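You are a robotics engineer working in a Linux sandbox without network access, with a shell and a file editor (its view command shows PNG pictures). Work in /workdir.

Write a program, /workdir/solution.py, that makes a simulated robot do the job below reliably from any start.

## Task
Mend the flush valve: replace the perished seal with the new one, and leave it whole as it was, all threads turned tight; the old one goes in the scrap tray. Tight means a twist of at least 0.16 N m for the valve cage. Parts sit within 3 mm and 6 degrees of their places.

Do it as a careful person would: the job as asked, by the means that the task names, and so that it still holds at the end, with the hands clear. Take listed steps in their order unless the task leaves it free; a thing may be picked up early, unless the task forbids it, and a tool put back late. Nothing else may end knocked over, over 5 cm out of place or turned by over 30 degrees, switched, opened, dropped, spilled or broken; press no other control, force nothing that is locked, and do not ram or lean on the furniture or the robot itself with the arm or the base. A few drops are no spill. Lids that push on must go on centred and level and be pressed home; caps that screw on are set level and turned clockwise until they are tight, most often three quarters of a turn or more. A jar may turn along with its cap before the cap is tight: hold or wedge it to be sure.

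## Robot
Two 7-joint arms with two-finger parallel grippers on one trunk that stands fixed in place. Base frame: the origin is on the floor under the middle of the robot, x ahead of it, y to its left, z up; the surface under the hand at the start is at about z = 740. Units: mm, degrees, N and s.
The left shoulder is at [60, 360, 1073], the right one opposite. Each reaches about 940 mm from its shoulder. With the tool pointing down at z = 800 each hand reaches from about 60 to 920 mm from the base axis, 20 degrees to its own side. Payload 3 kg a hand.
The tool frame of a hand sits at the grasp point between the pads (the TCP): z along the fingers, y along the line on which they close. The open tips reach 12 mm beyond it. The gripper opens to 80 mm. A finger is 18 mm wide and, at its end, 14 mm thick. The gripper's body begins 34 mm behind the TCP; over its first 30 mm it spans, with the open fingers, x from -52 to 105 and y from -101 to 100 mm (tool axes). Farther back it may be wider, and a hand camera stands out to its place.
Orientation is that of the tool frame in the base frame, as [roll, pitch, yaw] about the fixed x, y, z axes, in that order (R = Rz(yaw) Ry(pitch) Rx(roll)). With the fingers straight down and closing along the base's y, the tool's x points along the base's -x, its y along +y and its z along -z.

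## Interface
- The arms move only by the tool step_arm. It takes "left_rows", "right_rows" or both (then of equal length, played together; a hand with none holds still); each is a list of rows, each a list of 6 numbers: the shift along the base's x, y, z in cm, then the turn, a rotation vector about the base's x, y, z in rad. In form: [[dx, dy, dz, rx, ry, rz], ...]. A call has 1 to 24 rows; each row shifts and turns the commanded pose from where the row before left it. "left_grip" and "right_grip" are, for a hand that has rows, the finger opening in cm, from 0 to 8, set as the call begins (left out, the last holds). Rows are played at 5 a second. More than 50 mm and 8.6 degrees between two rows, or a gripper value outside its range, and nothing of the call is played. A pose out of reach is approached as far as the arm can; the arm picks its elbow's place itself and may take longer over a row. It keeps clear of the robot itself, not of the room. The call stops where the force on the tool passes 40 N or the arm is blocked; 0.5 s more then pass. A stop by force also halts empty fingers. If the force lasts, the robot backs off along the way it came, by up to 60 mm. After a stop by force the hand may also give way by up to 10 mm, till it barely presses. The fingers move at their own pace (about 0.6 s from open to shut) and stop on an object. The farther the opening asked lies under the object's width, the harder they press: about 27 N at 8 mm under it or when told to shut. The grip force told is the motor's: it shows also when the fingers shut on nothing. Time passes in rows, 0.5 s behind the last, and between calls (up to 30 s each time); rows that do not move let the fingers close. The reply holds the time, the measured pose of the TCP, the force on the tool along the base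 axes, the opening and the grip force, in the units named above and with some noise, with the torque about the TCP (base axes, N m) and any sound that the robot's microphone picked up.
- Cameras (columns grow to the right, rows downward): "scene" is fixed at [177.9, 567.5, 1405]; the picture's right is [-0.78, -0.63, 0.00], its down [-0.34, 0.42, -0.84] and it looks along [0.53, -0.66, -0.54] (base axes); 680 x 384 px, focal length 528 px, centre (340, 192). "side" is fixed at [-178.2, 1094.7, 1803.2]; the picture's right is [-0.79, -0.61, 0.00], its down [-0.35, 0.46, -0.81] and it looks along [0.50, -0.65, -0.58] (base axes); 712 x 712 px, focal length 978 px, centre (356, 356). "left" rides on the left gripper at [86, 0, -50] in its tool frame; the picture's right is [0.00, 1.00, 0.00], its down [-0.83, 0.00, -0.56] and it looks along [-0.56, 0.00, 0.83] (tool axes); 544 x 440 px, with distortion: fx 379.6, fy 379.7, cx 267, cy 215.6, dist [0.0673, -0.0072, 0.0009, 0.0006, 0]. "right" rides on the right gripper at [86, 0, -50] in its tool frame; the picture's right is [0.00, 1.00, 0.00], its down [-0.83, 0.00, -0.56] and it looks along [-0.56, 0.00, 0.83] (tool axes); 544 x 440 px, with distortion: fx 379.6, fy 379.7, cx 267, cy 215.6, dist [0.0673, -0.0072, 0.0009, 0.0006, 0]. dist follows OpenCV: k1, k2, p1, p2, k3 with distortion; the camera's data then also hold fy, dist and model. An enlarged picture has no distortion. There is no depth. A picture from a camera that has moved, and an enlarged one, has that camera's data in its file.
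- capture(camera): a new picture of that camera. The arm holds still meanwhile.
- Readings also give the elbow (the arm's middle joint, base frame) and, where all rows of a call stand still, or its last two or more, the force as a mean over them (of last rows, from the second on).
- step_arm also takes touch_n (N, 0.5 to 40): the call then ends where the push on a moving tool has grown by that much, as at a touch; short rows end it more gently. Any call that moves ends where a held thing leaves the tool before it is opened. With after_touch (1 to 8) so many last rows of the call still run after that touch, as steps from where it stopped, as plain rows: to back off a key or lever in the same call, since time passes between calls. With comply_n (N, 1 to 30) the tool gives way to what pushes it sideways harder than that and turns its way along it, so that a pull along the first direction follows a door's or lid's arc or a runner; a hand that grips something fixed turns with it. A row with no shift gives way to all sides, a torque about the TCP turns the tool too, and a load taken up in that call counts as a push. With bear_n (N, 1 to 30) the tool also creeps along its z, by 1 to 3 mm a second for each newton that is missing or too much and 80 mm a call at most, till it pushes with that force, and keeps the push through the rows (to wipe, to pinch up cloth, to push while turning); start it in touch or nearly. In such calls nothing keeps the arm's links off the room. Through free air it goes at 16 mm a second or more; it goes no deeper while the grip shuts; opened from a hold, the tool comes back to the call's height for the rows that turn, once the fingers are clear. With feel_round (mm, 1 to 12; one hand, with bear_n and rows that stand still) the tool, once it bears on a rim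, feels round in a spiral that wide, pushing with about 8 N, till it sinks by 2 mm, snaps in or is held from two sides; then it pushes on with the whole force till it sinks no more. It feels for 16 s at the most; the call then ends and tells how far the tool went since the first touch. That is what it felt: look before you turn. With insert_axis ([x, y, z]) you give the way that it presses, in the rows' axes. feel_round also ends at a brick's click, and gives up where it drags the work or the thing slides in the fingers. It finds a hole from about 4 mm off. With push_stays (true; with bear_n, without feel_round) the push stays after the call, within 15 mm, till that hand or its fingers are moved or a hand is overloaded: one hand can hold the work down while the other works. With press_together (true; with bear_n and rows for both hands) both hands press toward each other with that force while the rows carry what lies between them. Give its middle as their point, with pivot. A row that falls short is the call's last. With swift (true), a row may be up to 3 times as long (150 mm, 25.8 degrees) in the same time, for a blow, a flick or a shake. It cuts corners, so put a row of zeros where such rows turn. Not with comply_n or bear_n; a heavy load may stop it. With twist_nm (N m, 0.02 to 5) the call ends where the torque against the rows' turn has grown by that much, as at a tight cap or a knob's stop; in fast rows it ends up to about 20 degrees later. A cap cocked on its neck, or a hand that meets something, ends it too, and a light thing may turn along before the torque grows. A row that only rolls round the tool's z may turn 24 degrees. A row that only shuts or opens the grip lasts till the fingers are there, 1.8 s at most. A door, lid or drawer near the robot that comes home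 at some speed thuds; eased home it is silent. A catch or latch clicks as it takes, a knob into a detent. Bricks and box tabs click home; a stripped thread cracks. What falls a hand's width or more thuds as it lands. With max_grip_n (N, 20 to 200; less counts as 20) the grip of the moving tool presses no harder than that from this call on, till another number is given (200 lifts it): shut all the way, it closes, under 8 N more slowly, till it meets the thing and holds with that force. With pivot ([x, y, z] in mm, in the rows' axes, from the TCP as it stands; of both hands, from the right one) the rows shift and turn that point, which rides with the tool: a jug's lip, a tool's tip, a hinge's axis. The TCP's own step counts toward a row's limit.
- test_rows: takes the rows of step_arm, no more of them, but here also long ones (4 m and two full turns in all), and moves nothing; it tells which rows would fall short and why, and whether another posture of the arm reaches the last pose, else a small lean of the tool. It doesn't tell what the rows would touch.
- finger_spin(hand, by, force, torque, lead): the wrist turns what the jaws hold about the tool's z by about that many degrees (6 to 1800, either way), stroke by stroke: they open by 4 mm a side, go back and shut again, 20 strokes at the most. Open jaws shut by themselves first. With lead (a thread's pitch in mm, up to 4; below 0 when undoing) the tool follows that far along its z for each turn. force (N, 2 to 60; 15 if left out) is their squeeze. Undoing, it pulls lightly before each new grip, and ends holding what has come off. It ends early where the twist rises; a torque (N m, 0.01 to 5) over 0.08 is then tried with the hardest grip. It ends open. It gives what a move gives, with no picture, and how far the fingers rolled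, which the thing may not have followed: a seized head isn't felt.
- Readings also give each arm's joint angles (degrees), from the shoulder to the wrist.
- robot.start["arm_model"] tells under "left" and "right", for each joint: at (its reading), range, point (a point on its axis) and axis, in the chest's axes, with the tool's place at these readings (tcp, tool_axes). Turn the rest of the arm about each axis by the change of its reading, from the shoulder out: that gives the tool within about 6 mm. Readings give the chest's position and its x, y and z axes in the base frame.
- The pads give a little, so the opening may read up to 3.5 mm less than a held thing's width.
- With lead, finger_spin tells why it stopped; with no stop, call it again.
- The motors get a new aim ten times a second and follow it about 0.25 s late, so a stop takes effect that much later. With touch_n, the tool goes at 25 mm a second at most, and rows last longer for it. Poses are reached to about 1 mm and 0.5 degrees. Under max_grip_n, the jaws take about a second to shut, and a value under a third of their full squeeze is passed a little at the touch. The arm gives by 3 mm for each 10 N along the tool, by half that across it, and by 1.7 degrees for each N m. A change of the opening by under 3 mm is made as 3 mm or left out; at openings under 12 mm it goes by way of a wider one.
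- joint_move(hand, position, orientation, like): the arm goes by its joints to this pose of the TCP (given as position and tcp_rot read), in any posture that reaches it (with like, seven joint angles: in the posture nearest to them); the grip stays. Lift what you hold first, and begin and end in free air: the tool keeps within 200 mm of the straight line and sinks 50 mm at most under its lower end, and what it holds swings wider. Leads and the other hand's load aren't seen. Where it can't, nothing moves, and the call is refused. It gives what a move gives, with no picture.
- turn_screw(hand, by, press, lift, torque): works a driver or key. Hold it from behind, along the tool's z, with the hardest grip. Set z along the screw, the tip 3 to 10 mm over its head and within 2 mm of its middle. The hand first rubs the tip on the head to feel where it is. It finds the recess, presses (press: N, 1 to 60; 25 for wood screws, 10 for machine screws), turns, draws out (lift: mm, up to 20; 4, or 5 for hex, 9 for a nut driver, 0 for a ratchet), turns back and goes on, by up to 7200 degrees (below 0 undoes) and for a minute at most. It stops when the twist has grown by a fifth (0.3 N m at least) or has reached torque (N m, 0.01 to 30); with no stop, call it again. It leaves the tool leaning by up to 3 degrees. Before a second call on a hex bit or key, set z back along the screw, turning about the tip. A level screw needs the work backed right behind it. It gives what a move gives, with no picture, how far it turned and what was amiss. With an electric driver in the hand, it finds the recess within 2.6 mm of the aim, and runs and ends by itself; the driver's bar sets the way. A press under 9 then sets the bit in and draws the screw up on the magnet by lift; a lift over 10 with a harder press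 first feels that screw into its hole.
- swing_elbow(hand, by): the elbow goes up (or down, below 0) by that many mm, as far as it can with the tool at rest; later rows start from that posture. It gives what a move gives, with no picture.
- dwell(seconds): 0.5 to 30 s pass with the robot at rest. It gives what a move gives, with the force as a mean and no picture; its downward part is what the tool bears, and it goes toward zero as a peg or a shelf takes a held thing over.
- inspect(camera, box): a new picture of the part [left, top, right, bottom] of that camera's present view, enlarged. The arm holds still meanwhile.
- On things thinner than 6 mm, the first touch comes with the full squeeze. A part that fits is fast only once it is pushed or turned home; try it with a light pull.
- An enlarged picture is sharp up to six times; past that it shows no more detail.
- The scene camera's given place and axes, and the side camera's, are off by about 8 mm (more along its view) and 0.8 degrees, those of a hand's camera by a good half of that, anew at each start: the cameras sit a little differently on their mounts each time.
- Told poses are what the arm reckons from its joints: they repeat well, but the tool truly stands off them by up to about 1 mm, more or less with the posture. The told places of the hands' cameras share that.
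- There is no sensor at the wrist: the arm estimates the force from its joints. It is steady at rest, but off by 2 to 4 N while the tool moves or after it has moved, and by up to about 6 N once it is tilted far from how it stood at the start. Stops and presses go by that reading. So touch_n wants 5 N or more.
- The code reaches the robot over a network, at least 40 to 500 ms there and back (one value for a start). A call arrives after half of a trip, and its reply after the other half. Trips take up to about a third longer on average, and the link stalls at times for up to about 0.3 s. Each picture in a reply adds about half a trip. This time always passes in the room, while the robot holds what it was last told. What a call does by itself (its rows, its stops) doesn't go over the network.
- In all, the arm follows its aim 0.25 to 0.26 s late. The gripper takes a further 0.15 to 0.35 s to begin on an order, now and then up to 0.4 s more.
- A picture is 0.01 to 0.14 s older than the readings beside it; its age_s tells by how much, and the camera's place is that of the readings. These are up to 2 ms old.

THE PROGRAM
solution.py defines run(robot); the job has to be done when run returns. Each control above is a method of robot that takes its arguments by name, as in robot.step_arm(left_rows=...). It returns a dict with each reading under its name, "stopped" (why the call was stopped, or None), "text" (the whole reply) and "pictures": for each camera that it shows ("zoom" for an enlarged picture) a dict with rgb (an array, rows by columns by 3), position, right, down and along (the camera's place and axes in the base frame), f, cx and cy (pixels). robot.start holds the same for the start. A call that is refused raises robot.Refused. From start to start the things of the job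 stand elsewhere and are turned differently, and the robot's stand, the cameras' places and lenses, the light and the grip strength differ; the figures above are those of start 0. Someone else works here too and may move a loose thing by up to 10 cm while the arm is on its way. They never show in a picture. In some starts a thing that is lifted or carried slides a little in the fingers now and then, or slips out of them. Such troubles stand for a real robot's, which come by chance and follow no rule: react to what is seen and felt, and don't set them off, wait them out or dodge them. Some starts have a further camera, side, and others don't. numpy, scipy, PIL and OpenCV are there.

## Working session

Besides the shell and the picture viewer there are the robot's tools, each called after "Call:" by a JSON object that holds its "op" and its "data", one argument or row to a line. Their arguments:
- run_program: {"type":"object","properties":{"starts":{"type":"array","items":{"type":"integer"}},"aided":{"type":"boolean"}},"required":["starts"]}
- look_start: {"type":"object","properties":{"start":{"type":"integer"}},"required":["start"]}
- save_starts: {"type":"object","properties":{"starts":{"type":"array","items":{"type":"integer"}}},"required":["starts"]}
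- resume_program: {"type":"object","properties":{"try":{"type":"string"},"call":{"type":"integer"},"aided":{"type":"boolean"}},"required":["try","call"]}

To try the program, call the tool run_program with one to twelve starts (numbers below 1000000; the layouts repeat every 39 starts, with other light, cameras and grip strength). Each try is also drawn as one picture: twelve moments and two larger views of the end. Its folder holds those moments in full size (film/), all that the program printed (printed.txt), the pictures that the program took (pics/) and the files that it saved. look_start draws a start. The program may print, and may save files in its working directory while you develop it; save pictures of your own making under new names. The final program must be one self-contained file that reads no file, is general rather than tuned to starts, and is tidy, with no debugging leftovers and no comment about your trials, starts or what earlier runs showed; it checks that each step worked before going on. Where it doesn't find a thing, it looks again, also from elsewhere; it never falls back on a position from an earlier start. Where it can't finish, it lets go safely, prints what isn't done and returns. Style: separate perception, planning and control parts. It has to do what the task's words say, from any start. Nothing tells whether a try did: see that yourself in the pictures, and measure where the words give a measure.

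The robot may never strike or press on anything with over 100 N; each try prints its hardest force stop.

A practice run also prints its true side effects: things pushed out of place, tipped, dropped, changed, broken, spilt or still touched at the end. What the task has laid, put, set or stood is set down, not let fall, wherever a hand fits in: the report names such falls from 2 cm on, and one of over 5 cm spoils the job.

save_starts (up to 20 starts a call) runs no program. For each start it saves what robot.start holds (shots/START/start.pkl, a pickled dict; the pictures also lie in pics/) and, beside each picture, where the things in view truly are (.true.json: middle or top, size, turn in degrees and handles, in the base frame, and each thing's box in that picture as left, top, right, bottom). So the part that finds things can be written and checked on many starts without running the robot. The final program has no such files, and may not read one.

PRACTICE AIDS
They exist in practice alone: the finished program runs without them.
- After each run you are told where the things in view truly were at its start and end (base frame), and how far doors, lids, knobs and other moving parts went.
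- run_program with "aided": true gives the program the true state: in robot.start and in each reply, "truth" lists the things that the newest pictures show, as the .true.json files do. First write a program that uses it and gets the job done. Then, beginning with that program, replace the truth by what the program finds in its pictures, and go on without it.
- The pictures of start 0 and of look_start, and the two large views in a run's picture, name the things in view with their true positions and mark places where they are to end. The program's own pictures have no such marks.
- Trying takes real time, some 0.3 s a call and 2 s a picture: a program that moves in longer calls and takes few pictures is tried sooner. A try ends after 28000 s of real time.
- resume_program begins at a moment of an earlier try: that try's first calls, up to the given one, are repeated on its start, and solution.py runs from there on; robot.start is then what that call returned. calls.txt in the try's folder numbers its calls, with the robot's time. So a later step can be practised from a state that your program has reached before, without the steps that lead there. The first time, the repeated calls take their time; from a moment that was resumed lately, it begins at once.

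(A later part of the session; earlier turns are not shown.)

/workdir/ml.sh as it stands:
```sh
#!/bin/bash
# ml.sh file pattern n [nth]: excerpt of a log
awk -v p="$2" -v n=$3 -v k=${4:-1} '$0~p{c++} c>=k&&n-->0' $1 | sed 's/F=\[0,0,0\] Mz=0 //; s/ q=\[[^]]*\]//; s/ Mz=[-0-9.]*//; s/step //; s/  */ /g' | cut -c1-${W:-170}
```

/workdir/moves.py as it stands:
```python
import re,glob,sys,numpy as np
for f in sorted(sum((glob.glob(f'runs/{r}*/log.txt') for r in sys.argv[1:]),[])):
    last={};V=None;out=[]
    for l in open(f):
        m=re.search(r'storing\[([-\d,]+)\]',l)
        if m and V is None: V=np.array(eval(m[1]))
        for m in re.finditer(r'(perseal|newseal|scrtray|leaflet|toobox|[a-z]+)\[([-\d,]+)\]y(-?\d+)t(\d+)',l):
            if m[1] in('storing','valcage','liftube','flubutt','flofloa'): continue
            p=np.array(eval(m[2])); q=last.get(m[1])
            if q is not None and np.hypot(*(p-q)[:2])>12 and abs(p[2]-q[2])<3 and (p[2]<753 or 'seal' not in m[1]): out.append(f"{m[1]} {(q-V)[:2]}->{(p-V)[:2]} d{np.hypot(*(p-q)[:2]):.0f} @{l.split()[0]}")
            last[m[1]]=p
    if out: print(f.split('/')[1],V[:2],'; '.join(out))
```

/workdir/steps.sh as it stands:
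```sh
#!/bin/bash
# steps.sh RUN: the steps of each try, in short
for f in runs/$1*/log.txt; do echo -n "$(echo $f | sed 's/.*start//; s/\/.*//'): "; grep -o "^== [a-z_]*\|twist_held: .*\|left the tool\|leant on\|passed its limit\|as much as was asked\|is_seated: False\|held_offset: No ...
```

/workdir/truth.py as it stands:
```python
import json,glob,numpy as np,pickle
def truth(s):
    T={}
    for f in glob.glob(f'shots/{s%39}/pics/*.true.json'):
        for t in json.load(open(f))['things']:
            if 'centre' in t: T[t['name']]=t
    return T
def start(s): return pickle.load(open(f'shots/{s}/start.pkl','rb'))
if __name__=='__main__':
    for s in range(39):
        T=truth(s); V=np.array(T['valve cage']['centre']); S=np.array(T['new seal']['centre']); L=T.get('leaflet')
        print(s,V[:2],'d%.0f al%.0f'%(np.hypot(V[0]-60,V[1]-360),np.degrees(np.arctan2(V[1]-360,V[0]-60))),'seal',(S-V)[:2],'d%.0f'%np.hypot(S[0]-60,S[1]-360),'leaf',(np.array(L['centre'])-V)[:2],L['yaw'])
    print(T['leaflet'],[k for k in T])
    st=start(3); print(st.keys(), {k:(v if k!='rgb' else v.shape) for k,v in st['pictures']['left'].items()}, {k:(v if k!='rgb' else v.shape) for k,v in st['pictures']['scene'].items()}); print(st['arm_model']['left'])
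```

```bash
cd /workdir && cat mock.py | head -150
```

```text
"""Offline stand-in for the robot: perfect moves, simple renderer, crude contacts. mock.py [-e EVENT] starts..."""
import sys,os,time,io,contextlib,importlib.util
import numpy as np,cv2
from scipy.spatial.transform import Rotation as Ro
from truth import truth,start
from kin import Kin
spec=importlib.util.spec_from_file_location('sol','/workdir/solution.py'); S=importlib.util.module_from_spec(spec); spec.loader.exec_module(S)
U=np.array([0,0,1.])
LEAF={0:(1039,16,-91),12:(1021,110,-89),13:(1068,161,-92),21:(953,150,-88),23:(921,65,-93),24:(940,-26,-90),26:(980,172,-85),29:(1074,23,-77),33:(921,-48,-101),6:(911,233,-96),7:(1047,-21,-87)}
class Refused(Exception): pass
class Mock:
    Refused=Refused
    def __init__(m,s,events=()):
        m.s=s; m.rng=np.random.default_rng(s); st=start(s%39); T=truth(s); m.events=list(events); m.notes=[]
        m.V=np.r_[T['stop ring']['centre'][:2],740.]; m.leaf=T.get('leaflet') or (lambda l:dict(centre=[l[0],l[1],873],yaw=l[2]))(LEAF.get(s%39,(m.V[0]+290,m.V[1]+60,-90)))
        m.seal={'new':np.r_[T['new seal']['centre'][:2],744.5],'old':m.V+60.5*U}; m.tray=m.V+[-25,-270,0]
        m.thread=0.; m.stack=None; m.t=0; m.n=0; m.moment=0; m.stackslid=0
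        m.p={h:np.array(st[h+'_position'],float) for h in('left','right')}; m.R={h:Ro.from_euler('xyz',st[h+'_tcp_rot'],degrees=True) for h in m.p}
        m.w={h:80. for h in m.p}; m.held={h:None for h in m.p}; m.off={}; m.wr={'left':0,'right':0}
        m.kin={h:Kin(st,h) for h in m.p}; m.reach={h:S.Reach(np.add(st['chest position'],st['arm_model'][h]['point'][0])) for h in m.p}
        m.mount={h:np.r_[m.rng.normal(0,[2.5,2.5,4]),np.radians(m.rng.normal(0,.3,3))] for h in m.p}
        m.cam=st['pictures']['left']; K=np.array([[m.cam['f'],0,m.cam['cx']],[0,m.cam['fy'],m.cam['cy']],[0,0,1]])
        px=np.stack(np.meshgrid(np.arange(544.),np.arange(440.)),-1).reshape(-1,1,2); f=cv2.undistortPoints(px,K,np.array(m.cam['dist']))[:,0]
        m.rays=np.c_[f,np.ones(len(f))].astype(np.float32)
        m.start=dict(st); m.start['pictures']=dict(st['pictures'],left=m.render('left'),right=m.render('right'))
    def note(m,x):
        if not m.notes or m.notes[-1][1]!=x: m.notes.append((m.n,x))
    def solids(m):
        V=m.V; L=[('box',V+[-58,-116,0],V+[58,62,31],(225,215,210)),('cyl',V+23.5*U,34,0,47,(215,208,200)),('cyl',V+28*U,22,0,56,(215,208,200)),('cyl',V+31.5*U,18.5,12,63,(215,208,200)),('cyl',V+[0,-80,73.5],11,0,147,(200,192,185))]
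        t=m.tray
        L+=[('box',t+a,t+b,(45,43,46)) for a,b in(([-50,-65,0],[50,65,4]),([-50,-65,0],[-47,65,25]),([47,-65,0],[50,65,25]),([-50,-65,0],[50,-62,25]),([-50,62,0],[50,65,25]))]
        L+=[('box',V+[200,-560,0],V+[400,-220,170],(40,60,130))]
        if m.stack is None: foot=V+(32+min(m.thread,540)/90)*U; tube=V+53*U
        else: tube=m.stack; foot=tube-35*U; foot[2]=max(foot[2],778 if np.hypot(*(tube-V)[:2])<20 else 740)
        L+=[('cyl',foot+4*U,38.5,34,8,(110,108,110),'stack'),('cyl',foot+45*U,31,0,10,(115,112,112),'stack'),('cyl',foot+70*U,27.5,0,48,(115,112,112),'stack'),('cyl',foot+102*U,20.7,13,16,(55,135,60),'stack'),('cyl',tube+70*U,12.5,0,114,(215,200,185),'stack'),('cyl',tube+133.5*U,20,0,13,(150,150,155),'stack')]
        for k,c in(('new',(205,50,40)),('old',(105,82,60))):
            A=np.eye(3)
            for h in m.p:
                if m.held[h]==k: y=m.R[h].apply([0,1,0]); A=A+np.outer(y,y)*(55.8/(m.w[h]+.3)-1)
            L.append(('cyl',m.seal[k],27.9,19,9,c,k,A))
        return L
    def render(m,h):
        R=m.R[h].as_matrix(); ax=R@np.array([[0,1,0],[-.83,0,-.56],[-.56,0,.83]]).T; ax/=np.linalg.norm(ax,axis=0); pos=m.p[h]+R@[86,0,-50]
        o=(pos+ax@m.mount[h][:3]); d=m.rays@(ax@Ro.from_rotvec(m.mount[h][3:]).as_matrix()).T.astype(np.float32)
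        with np.errstate(all='ignore'):
            t=(740-o[2])/d[:,2]; t[t<0]=1e9; P=o+d*t[:,None]; on=(P[:,0]>m.V[0]-400)&(P[:,0]<m.V[0]+450)&(abs(P[:,1])<800)
            col=np.where(on[:,None],np.float32([140,160,135]),np.float32([130,125,130])); t[~on]=1e9
            def put(tt,ok,c,idx=slice(None)):
                ok=ok&(tt>0)&(tt<t[idx]); i=np.arange(len(t))[idx][ok]; t[i]=tt[ok]; col[i]=c
            if m.leaf:
                c=np.array(m.leaf['centre'],float); a=np.radians(m.leaf['yaw']); e1=np.array([np.cos(a),np.sin(a),0]); b=np.cross(U,e1); e2=b*.5+U*.866; n=np.cross(e1,e2)
                tt=((c-o)@n)/(d@n); Q=o+d*tt[:,None]-c; put(tt,(abs(Q@e1)<215)&(abs(Q@e2)<152),(225,212,200)); m.leafax=(c,e1,e2,n)
            for s in m.solids():
                if s[0]=='box':
                    a,b=(s[1]-o)/d,(s[2]-o)/d; t0=np.minimum(a,b).max(1); put(t0,t0<np.maximum(a,b).min(1),s[3])
                else:
                    c,R0,r0,H,k=s[1:6]; A=s[7] if len(s)>7 else np.eye(3); oo=A@(o-c); v=c-o
                    idx=np.nonzero((d@v)**2>(v@v-R0**2-H*H/4-100)*(d*d).sum(1))[0]; dd=d[idx]@A.T
                    for z in(H/2,-H/2):
                        tt=(z-oo[2])/dd[:,2]; rr=np.hypot(oo[0]+dd[:,0]*tt,oo[1]+dd[:,1]*tt); put(tt,(rr<R0)&(rr>=r0+.5*(r0>0)),k,idx)
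                    for r,sg,hh in((R0,-1,H/2),(r0,1,H/2-.5)):
                        a=(dd[:,:2]**2).sum(1); b=dd[:,:2]@oo[:2]; tt=(-b+sg*np.sqrt(b*b-a*(oo[:2]@oo[:2]-r*r)))/a; put(tt,abs(oo[2]+dd[:,2]*tt)<hh,np.array(k)*.85,idx)
        im=col.reshape(440,544,3); g=int(m.w[h]/2*4.5); im[345:,max(267-g-75,0):267-g]=50; im[345:,267+g:267+g+75]=50
        im=np.clip(cv2.GaussianBlur(im,(0,0),.7)+m.rng.normal(0,2,im.shape),0,255).astype(np.uint8)
        if os.environ.get('PICS'): cv2.imwrite(f'/tmp/mock/{m.s}_{m.n:03d}_{h}.png',im[::-1,::-1,::-1])
        return dict(m.cam,rgb=im,position=pos,right=ax[:,0],down=ax[:,1],along=ax[:,2])
    def reply(m,stopped=None,**k):
        m.n+=1; r={'time':round(m.t,1),'stopped':stopped,'text':stopped or '','pictures':{},**k}
        for h in m.p:
            import warnings
            with warnings.catch_warnings():
                warnings.simplefilter('ignore'); e=m.R[h].as_euler('xyz',degrees=True)
            r.update({h+'_position':m.p[h].round(1).tolist(),h+'_tcp_rot':e.tolist(),h+'_force':[0,0,0],h+'_moment':[0,0,m.moment],h+'_width':round(m.w[h],1),h+'_grasp_force':27 if m.held[h] else 0,h+'_joint angles':[0]*6+[m.q7(h)]})
        return r
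    def q7(m,h):
        y=m.R[h].apply([0,1,0]); a=(np.degrees(np.arctan2(-y[0],y[1]))-m.reach[h].bearing(m.p[h]))*(1 if h=='left' else -1)
        if m.R[h].apply(U)[2]>-.5: m.wr[h]=0; return 0
        m.wr[h]=m.wr[h]+(a-m.wr[h]+180)%360-180
        if not -205<m.wr[h]<116: m.note(h+' WRIST LIMIT')
        return m.wr[h]
    def capture(m,camera): m.t+=.3; return m.reply(pictures={camera:m.render(camera)})
    def dwell(m,seconds): m.t+=seconds; return m.reply()
    def joint_move(m,hand,position,orientation,like):
        R=Ro.from_euler('xyz',orientation,degrees=True)
        if m.kin[hand].ik(np.array(position),R.as_matrix(),like) is None: m.note('IK?')
        m.p[hand],m.R[hand]=np.array(position),R; m.t+=3.5; m.collide(hand); return m.reply()
    def settle(m,k):
        c=m.seal[k]; d=c-m.V; e=c-m.tray
        z=800.5 if np.hypot(*d[:2])<2 else 802 if np.hypot(*d[:2])<30 else 775.5 if -58<d[0]<58 and -116<d[1]<62 else 748.5 if abs(e[0])<50 and abs(e[1])<65 else 744.5
        if c[2]-z>15: m.note(f'{k} fell {c[2]-z:.0f}')
        if z==802: c=m.V+d*max(1,14/np.hypot(*d[:2]))
        m.seal[k]=m.V+60.5*U if z==800.5 else np.r_[c[:2],z]
    def setgrip(m,h,w):
        k=m.held[h]
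        if k:
            if k in m.seal and w>56: m.held[h]=None; m.settle(k)
            elif k=='cage' and w>56: m.held[h]=None; m.moment=0
            elif k=='tube' and w>26:
                m.held[h]=None
                if np.hypot(*(m.stack-m.V)[:2])<3 and m.stack[2]<815: m.stack=None; m.thread=min(m.thread,539)
                else: m.note('STACK DROPPED')
            else:
                if k in m.seal: m.w[h]=w
                return
        m.w[h]=w; d=m.p[h]-m.V
        if m.stack is None and np.hypot(*d[:2])<8 and 95<d[2]<120 and w<55: m.held[h]='cage'; m.w[h]=54.7
        elif m.stack is None and np.hypot(*d[:2])<8 and 150<d[2]<175 and w<25: m.held[h]='tube'; m.w[h]=24.5; m.stack=m.V+53*U; m.off[h]=m.stack-m.p[h]
        else:
            for k,c in m.seal.items():
                l=m.R[h].inv().apply(c-m.p[h])
                if w<55 and abs(l[0])<9 and abs(l[1])<8 and 0<l[2]<15:
                    l[1]=0; m.held[h]=k; m.off[h]=l; m.w[h]=55.2 if np.hypot(*(c-m.V)[:2])<3 else w; m.asked=w
    def collide(m,h):
        P=m.p[h]+m.R[h].apply(S.HAND_UNDERSIDE*np.where(S.HAND_UNDERSIDE[:,2:]>-31,[1,1,1],1)+np.where(S.HAND_UNDERSIDE[:,2:]>-31,np.sign(S.HAND_UNDERSIDE[:,1:2])*[0,(m.w[h]-69)/2+1,0],0))
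        if P[:,2].min()<739: m.note(f'{h} in table')
        for s in m.solids():
            if s[0]=='box': hit=np.all((P>s[1])&(P<s[2]),axis=1)
            else:
                if len(s)>6 and (s[6]==m.held[h] or s[6]=='stack' and m.held[h] in('cage','tube')): continue
                hit=(np.hypot(*(P-s[1])[:,:2].T)<s[2]-.5)&(abs(P[:,2]-s[1][2])<s[4]/2)
            if hit.any() and not (s[0]=='cyl' and s[2]==22 and m.held[h]): m.note(f'{h} HITS {s[0]}{(s[1]-m.V).round()}')
        if m.R[h].apply(U)[2]<-.5:
            Wp=m.reach[h].wrist_underside(S.Pose(m.p[h],m.R[h]))
            if any(((np.hypot(*(Wp-c)[:,:2].T)<r)&(Wp[:,2]<z)).any() for c,r,z in [(m.V+[0,-80,0],14,887)]+[(m.V,22,923)]*(m.stack is None)): m.note(h+' WRIST HITS')
        if m.leaf:
            c,e1,e2,n=m.leafax; Q=P-c; k=(abs(Q@e1)<215)&(abs(Q@e2)<152)
            if k.any() and (Q[k]@n).min()<3 and (Q[k]@n).max()>-30: m.note(f'{h} HITS leaflet')
        o='left' if h=='right' else 'right'; Q=m.p[o]+m.R[o].apply(S.HAND_UNDERSIDE[::5])
        if np.linalg.norm(P[::5,None]-Q,axis=2).min()<15: m.note('HANDS MEET')
        if max(m.R[x].apply(U)[2] for x in m.p)<-.5 and np.hypot(*(m.p[h]-m.p[o])[:2])<280 and m.n>1: m.note('HANDS NEAR')
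    def happen(m,h):
        for e in list(m.events):
            kind,k=e.split(':')[:2]; arg=[float(x) for x in e.split(':')[2:]]
            if kind=='move' and m.held[h] is None and k in m.seal and m.seal[k][2]<750 and np.linalg.norm(m.p[h]-m.seal[k])<arg[0]: m.seal[k]=m.seal[k]+[*arg[1:],0]
            elif kind=='move' and k=='tray' and m.held[h]=='old' and h=='right': m.tray=m.tray+[*arg[1:],0]
            elif kind=='askew' and m.held[h]==k and m.seal[k][2]>arg[0] and np.hypot(*(m.seal[k]-m.V)[:2])<5: m.held[h]=None; m.seal[k]=m.seal[k]+[*arg[1:],0]; m.settle(k)
            elif kind=='drop' and m.held[h]==k and m.seal[k][2]>arg[0] and (len(arg)<2 or h=='right'): m.held[h]=None; m.settle(k)
            elif kind=='slide' and m.held[h]==k=='tube' and m.stack[2]>840: m.off[h]=m.off[h]-arg[0]*U
            else: continue
            m.events.remove(e); m.note('event '+e)
    def step_arm(m,left_rows=None,right_rows=None,left_grip=None,right_grip=None,touch_n=None,twist_nm=None,**k):
        h='left' if left_rows else 'right'; rows=np.array(left_rows or right_rows)*[10,10,10,1,1,1]; g=left_grip if h=='left' else right_grip
        if not 1<=len(rows)<=24 or np.linalg.norm(rows[:,:3],axis=1).max()>50 or np.linalg.norm(rows[:,3:],axis=1).max()>np.radians(8.6) or g is not None and not 0<=g<=8: raise Refused('bad rows')
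        if g is not None: m.setgrip(h,g*10)
        m.t+=.8
        for r in np.repeat(rows/4,4,axis=0):
            m.t+=.05; p,R=m.p[h]+r[:3],Ro.from_rotvec(r[3:])*m.R[h]; k=m.held[h]
            if m.reach[h].stretch(S.Pose(p,R))>max(712,m.reach[h].stretch(S.Pose(m.p[h],m.R[h]))): m.note(f'{h} out of reach'); break
            if k=='cage':
                m.thread=min(m.thread+np.degrees(r[5]),560)
```

```bash
cd /workdir && export OMP_NUM_THREADS=1 OPENBLAS_NUM_THREADS=1 && nproc && sed -n 150,200p mock.py && timeout 550 python3 mock.py 0 7 12 23 21 33 2>&1 | tail -12
```

```text
1
                m.thread=min(m.thread+np.degrees(r[5]),560)
                if m.thread<540: p[2]=m.p[h][2]
                if m.thread<0:
                    m.thread=0; m.moment=.6
                    if twist_nm: return m.reply('twist')
            if k=='tube':
                c=p+m.off[h]
                if m.thread<540 and c[2]>813: return m.reply('touch')
                if np.hypot(*(c-m.V)[:2])<20 and c[2]<792.5 and r[2]<0: return m.reply('touch')
                m.stack=c
            if k in m.seal:
                c=p+R.apply(m.off[h]); d=np.hypot(*(c-m.V)[:2])
                if d<30 and r[2]<0 and c[2]<(806 if d>1.5 else 800.4): return m.reply('touch')
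                m.seal[k]=c; m.w[h]=55.2 if d<2 and c[2]<805.5 else min(m.w[h],m.asked)
            m.p[h],m.R[h]=p,R; m.collide(h); m.happen(h); m.q7(h)
        return m.reply()
def one(a):
    s,ev=a; os.makedirs(f'/tmp/mock/{s}',exist_ok=True); os.chdir('/workdir'); m=Mock(s,ev); os.chdir(f'/tmp/mock/{s}'); o=io.StringIO(); t=time.process_time()
    with contextlib.redirect_stdout(o): S.run(m)
    ok=m.stack is None and m.thread==0 and np.linalg.norm(m.seal['new']-m.V-60.5*U)<1 and np.linalg.norm(m.seal['old']-m.tray)<30
    seen={}
    for n,x in m.notes: seen.setdefault(x,[]).append(n)
    return f"{s} {'OK' if ok else 'FAIL'} {m.n}c {m.t:.0f}s {'' if o.getvalue().strip()=='The valve is mended.' else o.getvalue().strip()[-330:]} "+'; '.join(f'{x}@{n[0]}' for x,n in seen.items())
if __name__=='__main__':
    a=sys.argv[1:]; ev=[x for x in a if ':' in x]; ss=[int(x) for x in a if ':' not in x] or range(39)
    from multiprocessing import Pool
    cv2.setNumThreads(1)
    with Pool(os.cpu_count(),maxtasksperchild=1) as P:
        for r in P.imap(one,[(s,ev) for s in ss]): print(r,flush=True)
0 OK 204c 356s  
7 OK 203c 355s  
12 OK 204c 359s  
23 OK 206c 360s  
21 OK 206c 363s  
33 OK 204c 357s  
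```

Call:
{"op": "run_program", "data": {
  "starts": [218,207,216,225,226,198,199,205,209,211,212,214],
  "aided": true
}}

```text
start 218: the program ran to its end; ended at 644 s after 295 calls; force stops 0; side effects: none; picture: runs/023_start218/film.png
truly, at the start (base frame, mm): new seal middle [743.0, -89.0, 744.0], turned 0.0 degrees; lift tube middle [610.0, -20.0, 856.0], turned -90.0 degrees; stop ring middle [610.0, -20.0, 874.0], turned -90.0 degrees; flush button middle [610.0, -20.0, 916.0], turned -90.0 degrees; valve cage middle [610.0, -20.0, 819.0], turned -90.0 degrees; perished seal middle [610.0, -20.0, 800.0], turned -90.0 degrees; scrap tray top [585.0, -290.0, 744.0], turned -90.0 degrees; scrap tray middle [585.0, -290.0, 752.0], turned -90.0 degrees; leaflet middle [921.0, 65.0, 873.0], turned -93.0 degrees; tool box lid middle [954.0, -470.0, 907.0], turned to -0.0 degrees (shut 0.0, open 105.0)
truly, at the end (base frame, mm): new seal middle [610.0, -20.0, 800.0], turned 21.0 degrees; lift tube middle [610.0, -21.0, 856.0], turned -88.0 degrees; stop ring middle [610.0, -20.0, 874.0], turned -68.0 degrees; flush button middle [610.0, -20.0, 916.0], turned -87.0 degrees; valve cage middle [610.0, -20.0, 819.0], turned -69.0 degrees; perished seal middle [586.0, -293.0, 748.0], turned -157.0 degrees; scrap tray top [585.0, -290.0, 744.0], turned -90.0 degrees; scrap tray middle [585.0, -290.0, 752.0], turned -90.0 degrees
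truly, parts that move: tool box lid turns from 0 (shut) to 105 (open) degrees: -0 at the start, -0 to -0 on the way, -0 at the end
The valve is mended.

start 207: the program ran to its end; ended at 440 s after 210 calls; force stops 0; side effects: none; picture: runs/023_start207/film.png
truly, at the start (base frame, mm): new seal middle [818.0, 306.0, 744.0], turned 74.0 degrees; lift tube middle [810.0, 130.0, 856.0], turned -90.0 degrees; stop ring middle [810.0, 130.0, 874.0], turned -90.0 degrees; flush button middle [810.0, 130.0, 916.0], turned -90.0 degrees; valve cage middle [810.0, 130.0, 819.0], turned -90.0 degrees; perished seal middle [810.0, 130.0, 800.0], turned -90.0 degrees; scrap tray top [785.0, -140.0, 744.0], turned -90.0 degrees
truly, at the end (base frame, mm): new seal middle [811.0, 130.0, 800.0], turned 64.0 degrees; lift tube middle [810.0, 129.0, 856.0], turned -90.0 degrees; stop ring middle [810.0, 130.0, 874.0], turned -64.0 degrees; flush button middle [810.0, 130.0, 916.0], turned -90.0 degrees; valve cage middle [810.0, 130.0, 819.0], turned -65.0 degrees; perished seal middle [787.0, -143.0, 748.0], turned -105.0 degrees; scrap tray top [785.0, -140.0, 744.0], turned -90.0 degrees; scrap tray middle [785.0, -140.0, 752.0], turned -90.0 degrees
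truly, parts that move: tool box lid turns from 0 (shut) to 105 (open) degrees: -0 at the start, -0 to -0 on the way, -0 at the end
The valve is mended.

start 216: the program ran to its end; ended at 475 s after 210 calls; force stops 0; side effects: none; picture: runs/023_start216/film.png
truly, at the start (base frame, mm): new seal middle [750.0, 131.0, 744.0], turned 101.0 degrees; lift tube middle [660.0, 130.0, 856.0], turned -90.0 degrees; stop ring middle [660.0, 130.0, 874.0], turned -90.0 degrees; flush button middle [660.0, 130.0, 916.0], turned -90.0 degrees; valve cage middle [660.0, 130.0, 819.0], turned -90.0 degrees; perished seal middle [660.0, 130.0, 800.0], turned -90.0 degrees; scrap tray top [635.0, -140.0, 744.0], turned -90.0 degrees; scrap tray middle [635.0, -140.0, 752.0], turned -90.0 degrees
truly, at the end (base frame, mm): new seal middle [660.0, 130.0, 800.0], turned -143.0 degrees; lift tube middle [660.0, 130.0, 856.0], turned -90.0 degrees; stop ring middle [660.0, 130.0, 874.0], turned -65.0 degrees; flush button middle [660.0, 131.0, 916.0], turned -90.0 degrees; valve cage middle [660.0, 130.0, 819.0], turned -63.0 degrees; perished seal middle [639.0, -141.0, 748.0], turned -99.0 degrees; scrap tray top [635.0, -140.0, 744.0], turned -90.0 degrees; scrap tray middle [635.0, -140.0, 752.0], turned -90.0 degrees
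truly, parts that move: tool box lid turns from 0 (shut) to 105 (open) degrees: -0 at the start, -0 to -0 on the way, -0 at the end
The valve is mended.

start 225: the program ran to its end; ended at 432 s after 206 calls; force stops 0; side effects: none; picture: runs/023_start225/film.png
truly, at the start (base frame, mm): new seal middle [785.0, 290.0, 744.0], turned -176.0 degrees; lift tube middle [810.0, 130.0, 856.0], turned -90.0 degrees; stop ring middle [810.0, 130.0, 874.0], turned -90.0 degrees; flush button middle [810.0, 130.0, 916.0], turned -90.0 degrees; valve cage middle [810.0, 130.0, 819.0], turned -90.0 degrees; perished seal middle [810.0, 130.0, 800.0], turned -90.0 degrees; scrap tray top [785.0, -140.0, 744.0], turned -90.0 degrees
truly, at the end (base frame, mm): new seal middle [810.0, 130.0, 800.0], turned 173.0 degrees; lift tube middle [810.0, 130.0, 856.0], turned -90.0 degrees; stop ring middle [810.0, 130.0, 874.0], turned -67.0 degrees; flush button middle [810.0, 131.0, 916.0], turned -90.0 degrees; valve cage middle [810.0, 130.0, 819.0], turned -67.0 degrees; perished seal middle [788.0, -142.0, 748.0], turned -99.0 degrees; scrap tray top [785.0, -140.0, 744.0], turned -90.0 degrees; scrap tray middle [785.0, -140.0, 752.0], turned -90.0 degrees
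truly, parts that move: tool box lid turns from 0 (shut) to 105 (open) degrees: -0 at the start, -0 to -0 on the way, -0 at the end
The valve is mended.

start 226: the program ran to its end; ended at 409 s after 220 calls; force stops 0; side effects: none; picture: runs/023_start226/film.png
truly, at the start (base frame, mm): new seal middle [666.0, 120.0, 744.0], turned 10.0 degrees; lift tube middle [610.0, -20.0, 856.0], turned -90.0 degrees; stop ring middle [610.0, -20.0, 874.0], turned -90.0 degrees; flush button middle [610.0, -20.0, 916.0], turned -90.0 degrees; valve cage middle [610.0, -20.0, 819.0], turned -90.0 degrees; perished seal middle [610.0, -20.0, 800.0], turned -90.0 degrees; scrap tray top [585.0, -290.0, 744.0], turned -90.0 degrees; scrap tray middle [585.0, -290.0, 752.0], turned -90.0 degrees; leaflet middle [888.0, 79.0, 873.0], turned -100.0 degrees
truly, at the end (base frame, mm): new seal middle [610.0, -20.0, 800.0], turned 22.0 degrees; lift tube middle [610.0, -20.0, 856.0], turned -90.0 degrees; stop ring middle [610.0, -20.0, 874.0], turned -53.0 degrees; flush button middle [611.0, -19.0, 916.0], turned -90.0 degrees; valve cage middle [610.0, -20.0, 819.0], turned -60.0 degrees; perished seal middle [587.0, -292.0, 748.0], turned -156.0 degrees; scrap tray top [585.0, -290.0, 744.0], turned -90.0 degrees; scrap tray middle [585.0, -290.0, 752.0], turned -90.0 degrees
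truly, parts that move: tool box lid turns from 0 (shut) to 105 (open) degrees: -0 at the start, -0 to -0 on the way, -0 at the end
The valve is mended.

start 198: the program ran to its end; ended at 416 s after 226 calls; force stops 0; side effects: none; picture: runs/023_start198/film.png
truly, at the start (base frame, mm): new seal middle [600.0, 275.0, 744.0], turned 3.0 degrees; lift tube middle [610.0, 30.0, 856.0], turned -90.0 degrees; stop ring middle [610.0, 30.0, 874.0], turned -90.0 degrees; flush button middle [610.0, 30.0, 916.0], turned -90.0 degrees; valve cage middle [610.0, 30.0, 819.0], turned -90.0 degrees; perished seal middle [610.0, 30.0, 800.0], turned -90.0 degrees; scrap tray top [585.0, -240.0, 744.0], turned -90.0 degrees; scrap tray middle [585.0, -240.0, 752.0], turned -90.0 degrees; tool box lid middle [954.0, -420.0, 907.0], turned to -0.0 degrees (shut 0.0, open 105.0)
truly, at the end (base frame, mm): new seal middle [610.0, 30.0, 800.0], turned -9.0 degrees; lift tube middle [610.0, 29.0, 856.0], turned -90.0 degrees; stop ring middle [610.0, 30.0, 874.0], turned -61.0 degrees; flush button middle [611.0, 29.0, 916.0], turned -90.0 degrees; valve cage middle [610.0, 30.0, 819.0], turned -60.0 degrees; perished seal middle [588.0, -241.0, 748.0], turned -141.0 degrees; scrap tray top [585.0, -240.0, 744.0], turned -90.0 degrees; scrap tray middle [585.0, -240.0, 752.0], turned -90.0 degrees
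truly, parts that move: tool box lid turns from 0 (shut) to 105 (open) degrees: -0 at the start, -0 to -0 on the way, -0 at the end
The valve is mended.

start 199: the program ran to its end; ended at 381 s after 210 calls; force stops 0; side effects: none; picture: runs/023_start199/film.png
truly, at the start (base frame, mm): new seal middle [589.0, 236.0, 744.0], turned -155.0 degrees; lift tube middle [660.0, 130.0, 856.0], turned -90.0 degrees; stop ring middle [660.0, 130.0, 874.0], turned -90.0 degrees; flush button middle [660.0, 130.0, 916.0], turned -90.0 degrees; valve cage middle [660.0, 130.0, 819.0], turned -90.0 degrees; perished seal middle [660.0, 130.0, 800.0], turned -90.0 degrees; scrap tray top [635.0, -140.0, 744.0], turned -90.0 degrees; scrap tray middle [635.0, -140.0, 752.0], turned -90.0 degrees; tool box lid middle [1004.0, -320.0, 907.0], turned to -0.0 degrees (shut 0.0, open 105.0)
truly, at the end (base frame, mm): new seal middle [660.0, 130.0, 800.0], turned -167.0 degrees; lift tube middle [660.0, 130.0, 856.0], turned -90.0 degrees; stop ring middle [660.0, 129.0, 874.0], turned -66.0 degrees; flush button middle [660.0, 130.0, 916.0], turned -90.0 degrees; valve cage middle [660.0, 130.0, 819.0], turned -65.0 degrees; perished seal middle [636.0, -140.0, 748.0], turned -118.0 degrees; scrap tray top [635.0, -140.0, 744.0], turned -90.0 degrees; scrap tray middle [635.0, -140.0, 752.0], turned -90.0 degrees
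truly, parts that move: tool box lid turns from 0 (shut) to 105 (open) degrees: -0 at the start, -0 to -0 on the way, -0 at the end
The valve is mended.

start 205: the program ran to its end; ended at 439 s after 212 calls; force stops 0; side effects: none; picture: runs/023_start205/film.png
truly, at the start (base frame, mm): new seal middle [603.0, 190.0, 744.0], turned 23.0 degrees; lift tube middle [710.0, 80.0, 856.0], turned -90.0 degrees; stop ring middle [710.0, 80.0, 874.0], turned -90.0 degrees; flush button middle [710.0, 80.0, 916.0], turned -90.0 degrees; valve cage middle [710.0, 80.0, 819.0], turned -90.0 degrees; perished seal middle [710.0, 80.0, 800.0], turned -90.0 degrees; scrap tray top [685.0, -190.0, 744.0], turned -90.0 degrees; scrap tray middle [685.0, -190.0, 752.0], turned -90.0 degrees
truly, at the end (base frame, mm): new seal middle [710.0, 80.0, 800.0], turned 22.0 degrees; lift tube middle [709.0, 80.0, 856.0], turned -86.0 degrees; stop ring middle [710.0, 80.0, 874.0], turned -58.0 degrees; flush button middle [709.0, 81.0, 916.0], turned -85.0 degrees; valve cage middle [710.0, 80.0, 819.0], turned -49.0 degrees; perished seal middle [688.0, -189.0, 748.0], turned -117.0 degrees; scrap tray top [685.0, -190.0, 744.0], turned -90.0 degrees; scrap tray middle [685.0, -190.0, 752.0], turned -90.0 degrees
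truly, parts that move: tool box lid turns from 0 (shut) to 105 (open) degrees: -0 at the start, -0 to -0 on the way, -0 at the end
The valve is mended.

start 209: the program ran to its end; ended at 465 s after 208 calls; force stops 0; side effects: none; picture: runs/023_start209/film.png
truly, at the start (base frame, mm): new seal middle [681.0, 303.0, 744.0], turned 54.0 degrees; lift tube middle [660.0, 130.0, 856.0], turned -90.0 degrees; stop ring middle [660.0, 130.0, 874.0], turned -90.0 degrees; flush button middle [660.0, 130.0, 916.0], turned -90.0 degrees; valve cage middle [660.0, 130.0, 819.0], turned -90.0 degrees; perished seal middle [660.0, 130.0, 800.0], turned -90.0 degrees; scrap tray top [635.0, -140.0, 744.0], turned -90.0 degrees; leaflet middle [864.0, 278.0, 873.0], turned -96.0 degrees; scrap tray middle [635.0, -140.0, 752.0], turned -90.0 degrees; tool box lid middle [1004.0, -320.0, 907.0], turned to -0.0 degrees (shut 0.0, open 105.0)
truly, at the end (base frame, mm): new seal middle [660.0, 130.0, 800.0], turned 50.0 degrees; lift tube middle [660.0, 130.0, 856.0], turned -90.0 degrees; stop ring middle [660.0, 130.0, 874.0], turned -59.0 degrees; flush button middle [660.0, 130.0, 916.0], turned -91.0 degrees; valve cage middle [660.0, 130.0, 819.0], turned -59.0 degrees; perished seal middle [638.0, -142.0, 748.0], turned -100.0 degrees; scrap tray top [635.0, -140.0, 744.0], turned -90.0 degrees; scrap tray middle [635.0, -140.0, 752.0], turned -90.0 degrees
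truly, parts that move: tool box lid turns from 0 (shut) to 105 (open) degrees: -0 at the start, -0 to -0 on the way, -0 at the end
The valve is mended.

start 211: the program ran to its end; ended at 448 s after 222 calls; force stops 0; side effects: none; picture: runs/023_start211/film.png
truly, at the start (base frame, mm): new seal middle [585.0, 258.0, 744.0], turned -88.0 degrees; lift tube middle [660.0, 30.0, 856.0], turned -90.0 degrees; stop ring middle [660.0, 30.0, 874.0], turned -90.0 degrees; flush button middle [660.0, 30.0, 916.0], turned -90.0 degrees; valve cage middle [660.0, 30.0, 819.0], turned -90.0 degrees; perished seal middle [660.0, 30.0, 800.0], turned -90.0 degrees; scrap tray top [635.0, -240.0, 744.0], turned -90.0 degrees; scrap tray middle [635.0, -240.0, 752.0], turned -90.0 degrees
truly, at the end (base frame, mm): new seal middle [661.0, 30.0, 800.0], turned -99.0 degrees; lift tube middle [660.0, 29.0, 856.0], turned -90.0 degrees; stop ring middle [660.0, 30.0, 874.0], turned -60.0 degrees; flush button middle [660.0, 30.0, 916.0], turned -90.0 degrees; valve cage middle [660.0, 30.0, 819.0], turned -52.0 degrees; perished seal middle [638.0, -241.0, 748.0], turned -73.0 degrees; scrap tray top [635.0, -240.0, 744.0], turned -90.0 degrees; scrap tray middle [635.0, -240.0, 752.0], turned -90.0 degrees
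truly, parts that move: tool box lid turns from 0 (shut) to 105 (open) degrees: -0 at the start, -0 to -0 on the way, -0 at the end
The valve is mended.

start 212: the program ran to its end; ended at 438 s after 210 calls; force stops 0; side effects: none; picture: runs/023_start212/film.png
truly, at the start (base frame, mm): new seal middle [632.0, 304.0, 744.0], turned -66.0 degrees; lift tube middle [760.0, 30.0, 856.0], turned -90.0 degrees; stop ring middle [760.0, 30.0, 874.0], turned -90.0 degrees; flush button middle [760.0, 30.0, 916.0], turned -90.0 degrees; valve cage middle [760.0, 30.0, 819.0], turned -90.0 degrees; perished seal middle [760.0, 30.0, 800.0], turned -90.0 degrees; scrap tray top [735.0, -240.0, 744.0], turned -90.0 degrees
truly, at the end (base frame, mm): new seal middle [760.0, 30.0, 800.0], turned -72.0 degrees; lift tube middle [761.0, 30.0, 856.0], turned -90.0 degrees; stop ring middle [760.0, 30.0, 874.0], turned -61.0 degrees; flush button middle [761.0, 30.0, 916.0], turned -90.0 degrees; valve cage middle [760.0, 30.0, 819.0], turned -68.0 degrees; perished seal middle [738.0, -243.0, 748.0], turned -103.0 degrees; scrap tray top [735.0, -240.0, 744.0], turned -90.0 degrees; scrap tray middle [735.0, -240.0, 752.0], turned -90.0 degrees
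truly, parts that move: tool box lid turns from 0 (shut) to 105 (open) degrees: -0 at the start, -0 to -0 on the way, -0 at the end
The valve is mended.

start 214: the program ran to its end; ended at 427 s after 206 calls; force stops 0; side effects: none; picture: runs/023_start214/film.png
truly, at the start (base frame, mm): new seal middle [600.0, 292.0, 744.0], turned -99.0 degrees; lift tube middle [610.0, 80.0, 856.0], turned -90.0 degrees; stop ring middle [610.0, 80.0, 874.0], turned -90.0 degrees; flush button middle [610.0, 80.0, 916.0], turned -90.0 degrees; valve cage middle [610.0, 80.0, 819.0], turned -90.0 degrees; perished seal middle [610.0, 80.0, 800.0], turned -90.0 degrees; scrap tray top [585.0, -190.0, 744.0], turned -90.0 degrees; scrap tray middle [585.0, -190.0, 752.0], turned -90.0 degrees; tool box lid middle [954.0, -370.0, 907.0], turned to -0.0 degrees (shut 0.0, open 105.0); leaflet middle [919.0, 183.0, 873.0], turned -93.0 degrees
truly, at the end (base frame, mm): new seal middle [610.0, 79.0, 800.0], turned -106.0 degrees; lift tube middle [610.0, 81.0, 856.0], turned -86.0 degrees; stop ring middle [610.0, 80.0, 874.0], turned -26.0 degrees; flush button middle [610.0, 80.0, 916.0], turned -89.0 degrees; valve cage middle [610.0, 80.0, 819.0], turned -58.0 degrees; perished seal middle [585.0, -191.0, 748.0], turned -105.0 degrees; scrap tray top [585.0, -190.0, 744.0], turned -90.0 degrees; scrap tray middle [585.0, -190.0, 752.0], turned -90.0 degrees
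truly, parts that move: tool box lid turns from 0 (shut) to 105 (open) degrees: -0 at the start, -0 to -0 on the way, -0 at the end
The valve is mended.
```

```bash
cd /workdir && ./steps.sh 023; python3 moves.py 023 2>&1 | tail -15
```

```text
198: A B C held_offset: None lay_aside R sl[ 1.53 -0. -0.01] T  tw0.32 tw1.00 scrap_old_seal find_tray pick_seal sa sa find_tray 
199: A B C T R sl[ 0.05 -0. -0.47]  tw1.02 scrap_old_seal find_tray pick_seal sa T find_tray 
205: A B C T R sl[-0.69 -0. -0.1 ]  tw0.12 tw0.56 D 
207: A B C R sl[-0.02 -0. -0.11]  tw0.37 tw0.96 D 
209: A B C T R sl[ 0.95 -0. 0.77]  tw0.65 D 
211: A B C T R sl[ 0.56 -0. -0.28]  tw0.22 tw0.87 scrap_old_seal find_tray pick_seal sa sa find_tray 
212: A B C T R sl[-0.15 -0. 0.08]  tw1.28 D 
214: A B T C R sl[1.29 0. 0.43]  tw0.12 tw0.70 D 
216: A B fetch sa search lower_on_seat T R sl[ 0.17 -0. 0.14] T  tw1.03 D 
218: A B fetch sa search search search R sl[ 0.94 -0. 0.38] pass_seal pick_seal sa leant on leant on leant on lay_aside unscrew_cage lift_stack C T return_stack sl[ 0.91 0. -3.19] T  tw0.89 D 
225: A B C T R sl[ 0.84 -0. -0.37]  tw0.55 D 
226: A B C L held_offset: None lay_aside R sl[-0.05 -0. 0.03]  tw0.23 tw0.08 tw0.61 D 
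023_start198 [610  30] perseal [-145    0]->[-110   83] d90 @[196]
023_start211 [660  30] perseal [-146    0]->[-88   6] d58 @[192]
023_start218 [610 -20] newseal [133 -69]->[ 108 -120] d57 @[103]
```

```bash
cd /workdir && W=230 ./ml.sh runs/023_start198/log.txt "== lower_on_seat" 22; echo ------; W=230 ./ml.sh runs/023_start226/log.txt "== lower_on_seat" 22
```

```text
== lower_on_seat (call 111, t=202.4)
 -> plan_grip: G[609.97 30.09 808.7 ]h-56t0
[112] 204.2 l n2 p=[599.5,274.5,834.6] h=-43.7 tl=0.1 F=[0.0,0.0,-2.1] w=50.6/1.5 newseal[599,275,824]y1t0
[113] 206.8 l n10 p=[609.0,30.0,834.7] h=-56.2 tl=0.1 F=[-0.1,0.9,-1.9] w=50.6/1.6 newseal[609,30,822]y-11t0
[114] 207.6 l n1 p=[610.6,30.4,833.8] h=-55.7 tl=0.1 F=[-0.1,0.2,-1.7] w=50.6/1.7 newseal[610,31,820]y-11t0
[116] 208.7 capt l n0 p=[610.5,30.4,833.6] h=-55.7 tl=0.1 F=[-0.2,0.1,-1.7] w=50.6/1.4 newseal[610,31,819]y-11t0
 -> fit_ring: F[610.14 30.49 818.48]lean0.4e0.14
 -> held_offset: None
 -> lower_on_seat: False
== lay_aside (call 116, t=208.7)
 -> plan_grip: G[579.97 180.09 752.7 ]h-49t0
 -> plan_rest: ([579.97 180.09 744.5 ],G[579.97 180.09 752.7 ]h-49t0)
[117] 209.9 l n1 p=[610.5,30.4,834.7] h=-55.7 tl=0.1 F=[-0.3,-0.3,-2.0] w=50.4/0.0 newseal[610,30,800]y-9t0
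[118] 211.9 l n7 p=[579.3,179.5,835.0] h=-49.3 tl=0.3 F=[0.6,0.0,-1.1] w=50.4/0.1 
[119] 213.1 l n3 p=[579.9,180.3,782.7] h=-49.3 tl=0.4 F=[-0.3,0.3,-0.4] w=50.4/0.0 liftube[470,-160,836]y-105t1
[120] 215.3 l n8 p=[580.0,180.4,753.9] h=-48.7 tl=0.4 F=[-1.9,-0.6,0.8] w=50.4/0.1 
[121] 216.5 l n1 g64.0 p=[580.0,180.5,754.0] h=-48.7 tl=0.2 F=[-1.4,-0.4,0.8] w=64.2/0.0 
[122] 217.9 l n4 p=[580.2,180.2,832.9] h=-49.2 tl=0.1 F=[0.6,0.3,-1.2] w=64.2/0.1 
 -> put_down: True
[124] 219.0 capt l n0 p=[580.4,180.4,832.7] h=-49.1 tl=0.1 F=[0.6,0.3,-1.2] w=64.2/0.1 
 -> spot_seal: None
 -> lay_aside: False
------
== lower_on_seat (call 110, t=199.0)
 -> plan_grip: G[610.18 -20.56 808.7 ]h-55t0
[111] 200.8 l n2 p=[666.2,119.9,834.3] h=-66.8 tl=0.1 F=[1.3,0.5,-0.3] w=51.1/1.2 newseal[666,121,822]y9t0
[112] 202.0 l n7 p=[640.5,53.4,835.2] h=-61.0 tl=0.1 F=[0.2,0.7,0.0] w=51.1/1.3 stopped in row 4 (left hand): the held thing left the tool; the commanded pose is now the measured one newseal[640,54,821]y14t0
[113] 203.4 l n4 p=[610.0,-20.1,834.8] h=-54.6 tl=0.1 F=[-0.1,0.9,-0.8] w=51.0/0.0 newseal[610,-20,813]y21t1
[114] 204.2 l n1 p=[610.0,-20.6,832.2] h=-54.7 tl=0.1 F=[0.3,0.3,0.6] w=50.8/0.0 newseal[610,-20,800]y22t0
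[116] 205.3 capt l n0 p=[610.0,-20.6,832.5] h=-54.7 tl=0.0 F=[0.3,0.3,0.5] w=50.8/0.1 
 -> fit_ring: F[609.18 -19.11 802.85]lean2.9e0.53
 -> held_offset: None
 -> lower_on_seat: False
== lay_aside (call 116, t=205.3)
 -> plan_grip: G[580.18 129.44 752.7 ]h-49t0
 -> plan_rest: ([580.18 129.44 744.5 ],G[580.18 129.44 752.7 ]h-49t0)
[117] 206.6 l n1 p=[609.9,-20.6,835.0] h=-54.7 tl=0.0 F=[0.7,1.2,0.0] w=50.8/0.1 
[118] 208.6 l n7 p=[580.1,129.0,835.8] h=-49.1 tl=0.2 F=[0.4,-1.4,0.2] w=50.8/0.0 
[119] 209.8 l n3 p=[580.7,129.6,782.5] h=-48.6 tl=0.1 F=[-0.4,-0.7,-0.1] w=50.8/0.1 
[120] 212.0 l n8 p=[579.6,129.3,753.7] h=-49.1 tl=0.1 F=[-0.3,-0.8,0.1] w=50.8/0.0 
[121] 213.1 l n1 g64.0 p=[579.5,129.4,753.5] h=-49.1 tl=0.1 F=[-0.4,-0.8,0.1] w=63.8/0.1 
[122] 214.4 l n4 p=[580.3,129.8,832.6] h=-48.7 tl=0.1 F=[0.6,-1.0,1.1] w=63.8/0.1 
 -> put_down: True
[124] 215.6 capt l n0 p=[580.3,129.6,832.5] h=-48.7 tl=0.1 F=[0.4,-0.7,1.4] w=63.8/0.1 
 -> spot_seal: None
```

```bash
cd /workdir && W=260 ./ml.sh runs/023_start218/log.txt "== pass_seal" 40
```

```text
== pass_seal (call 134, t=290.5)
[135] 293.7 l n10 p=[469.6,520.5,1090.3] h=-20.0 tl=0.1 F=[-0.8,-0.2,-0.4] w=79.9/0.0 
== pick_seal (call 135, t=293.7)
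== stand_astride (call 135, t=293.7)
 -> plan_grip: G[ 714.99 -143.76 752.7 ]h18t0
[136] 297.7 r n13 g69.0 p=[714.0,-144.0,832.5] h=18.1 tl=0.4 F=[-0.2,0.3,0.0] w=68.9/0.0 
[138] 299.1 capt r n0 p=[714.2,-144.4,832.6] h=18.1 tl=0.4 F=[-0.6,0.8,-0.3] w=68.9/0.0 
 -> spot_seal: [ 715.99 -142.76 744.5 ]
[139] 301.5 r n4 p=[715.6,-142.6,782.4] h=18.2 tl=0.1 F=[0.5,0.2,1.4] w=68.9/0.0 
[140] 304.1 r n8 p=[718.1,-142.9,757.2] h=18.5 tl=0.4 F=[0.0,0.5,1.4] w=68.9/0.1 the right forearm leant on something, up to 15 N liftube[610,-20,854]y-90t1 flofloa[610,-19,826]y-90t1 flubutt[610,-18,914]y-89t1
 -> stand_astride: (G[ 714.99 -143.76 752.7 ]h18t0,[ 715.99 -142.76 744.5 ])
[141] 305.8 r n1 g37.0 p=[718.1,-143.3,757.1] h=18.4 tl=0.3 F=[-0.2,0.8,2.0] w=39.2/5.9 the right forearm leant on something, up to 15 N newseal[717,-143,745]y2t0 liftube[610,-19,854]y-90t1
[142] 307.5 r n4 p=[716.2,-142.6,770.5] h=18.5 tl=0.2 F=[0.2,0.7,-0.1] w=38.9/5.5 the right forearm leant on something, up to 15 N newseal[715,-143,758]y2t0 liftube[610,-20,854]y-91t0 flofloa[610,-20,825]y-91t0 flubutt[610,-20,914]y-89t0
 -> pick_seal: 0
== lay_aside (call 143, t=308.9)
 -> plan_grip: None
 -> plan_grip: None
 -> plan_grip: None
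 -> plan_grip: G[465.1 129.41 752.7 ]h50t0
 -> plan_rest: ([465.1 129.41 744.5 ],G[465.1 129.41 752.7 ]h50t0)
[144] 312.3 r n8 p=[715.9,-142.5,965.2] h=18.5 tl=0.2 F=[0.3,0.9,0.7] w=38.9/5.5 newseal[715,-142,953]y2t0
[145] 316.2 r n15 p=[466.0,128.3,965.0] h=50.7 tl=0.1 F=[1.7,-0.5,-0.5] w=38.9/5.9 newseal[465,128,953]y34t0
[146] 318.7 r n8 p=[464.7,130.1,783.0] h=50.1 tl=0.0 F=[-0.5,1.5,1.3] w=38.9/5.4 newseal[463,130,770]y33t0
[147] 321.2 r n8 p=[465.5,129.5,756.1] h=50.1 tl=0.1 F=[-1.5,-1.7,6.9] w=38.9/5.2 newseal[464,129,744]y34t0
[148] 323.2 r n1 g64.0 p=[465.5,129.7,756.1] h=50.1 tl=0.1 F=[-0.5,-0.7,1.2] w=64.0/0.0 newseal[464,129,744]y35t0
[149] 324.9 r n4 p=[465.1,127.8,830.3] h=50.6 tl=0.4 F=[1.1,0.9,-0.8] w=64.0/0.0 
 -> put_down: True
[151] 326.4 capt r n0 p=[465.2,128.0,830.4] h=50.6 tl=0.4 F=[1.0,1.0,-0.6] w=64.0/0.0 
 -> spot_seal: [463.87 128.17 744.5 ]
 -> lay_aside: True
[152] 331.6 r n18 p=[470.3,-520.3,1089.6] h=20.2 tl=0.3 F=[0.5,1.2,-0.3] w=64.0/0.1 
== unscrew_cage (call 152, t=331.6)
[153] 335.6 join l n0 p=[561.7,111.7,1049.7] h=110.3 tl=90.0 F=[0.6,-2.7,-3.0] w=79.9/0.0 
[154] 338.0 l n7 g78.0 p=[577.8,63.9,847.7] h=110.2 tl=90.0 F=[-1.9,-1.9,-2.5] w=79.9/0.1 
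[155] 340.2 l n6 p=[610.7,-20.7,848.4] h=110.2 tl=90.0 F=[-0.8,-2.8,-2.7] w=79.9/0.2 
[156] 341.7 l n3 p=[609.7,-20.1,848.1] h=90.4 tl=90.0 F=[-1.1,-1.8,-2.1] w=79.9/0.0 
[157] 344.0 l n1 g0.0 p=[610.0,-19.7,848.1] h=90.7 tl=90.0 F=[-0.8,-1.7,-2.0] w=54.5/26.2 
[158] 347.3 l n11 g0.0 p=[610.6,-20.5,849.5] h=137.6 tl=90.0 F=[1.3,-4.0,-3.4] w=54.3/25.2 liftube[610,-20,854]y-91t1 flofloa[610,-19,826]y-91t1 storing[609,-19,881]y117t1 flubutt[609,-19,914]y-89t1 valcage[609,-20,826]y118t1
[159] 348.8 l n3 p=[609.8,-19.5,852.6] h=137.6 tl=89.8 F=[-0.3,-2.4,-3.3] w=54.3/24.7 liftube[609,-19,854]y-91t2 flofloa[609,-19,826]y-91t2 storing[608,-18,885]y117t1 flubutt[608,-17,914]y-89t2 valcage[609,-19,830]y118t1
[160] 350.1 l n2 p=[609.7,-19.6,849.1] h=137.6 tl=89.9 F=[-0.5,-2.1,-2.3] w=54.3/24.7 liftube[609,-19,854]y-91t1 flofloa[609,-19,826]y-91t1 storing[608,-18,881]y120t2 flubutt[607,-19,914]y-88t1 valcage[609,-19,826]y119t2
```

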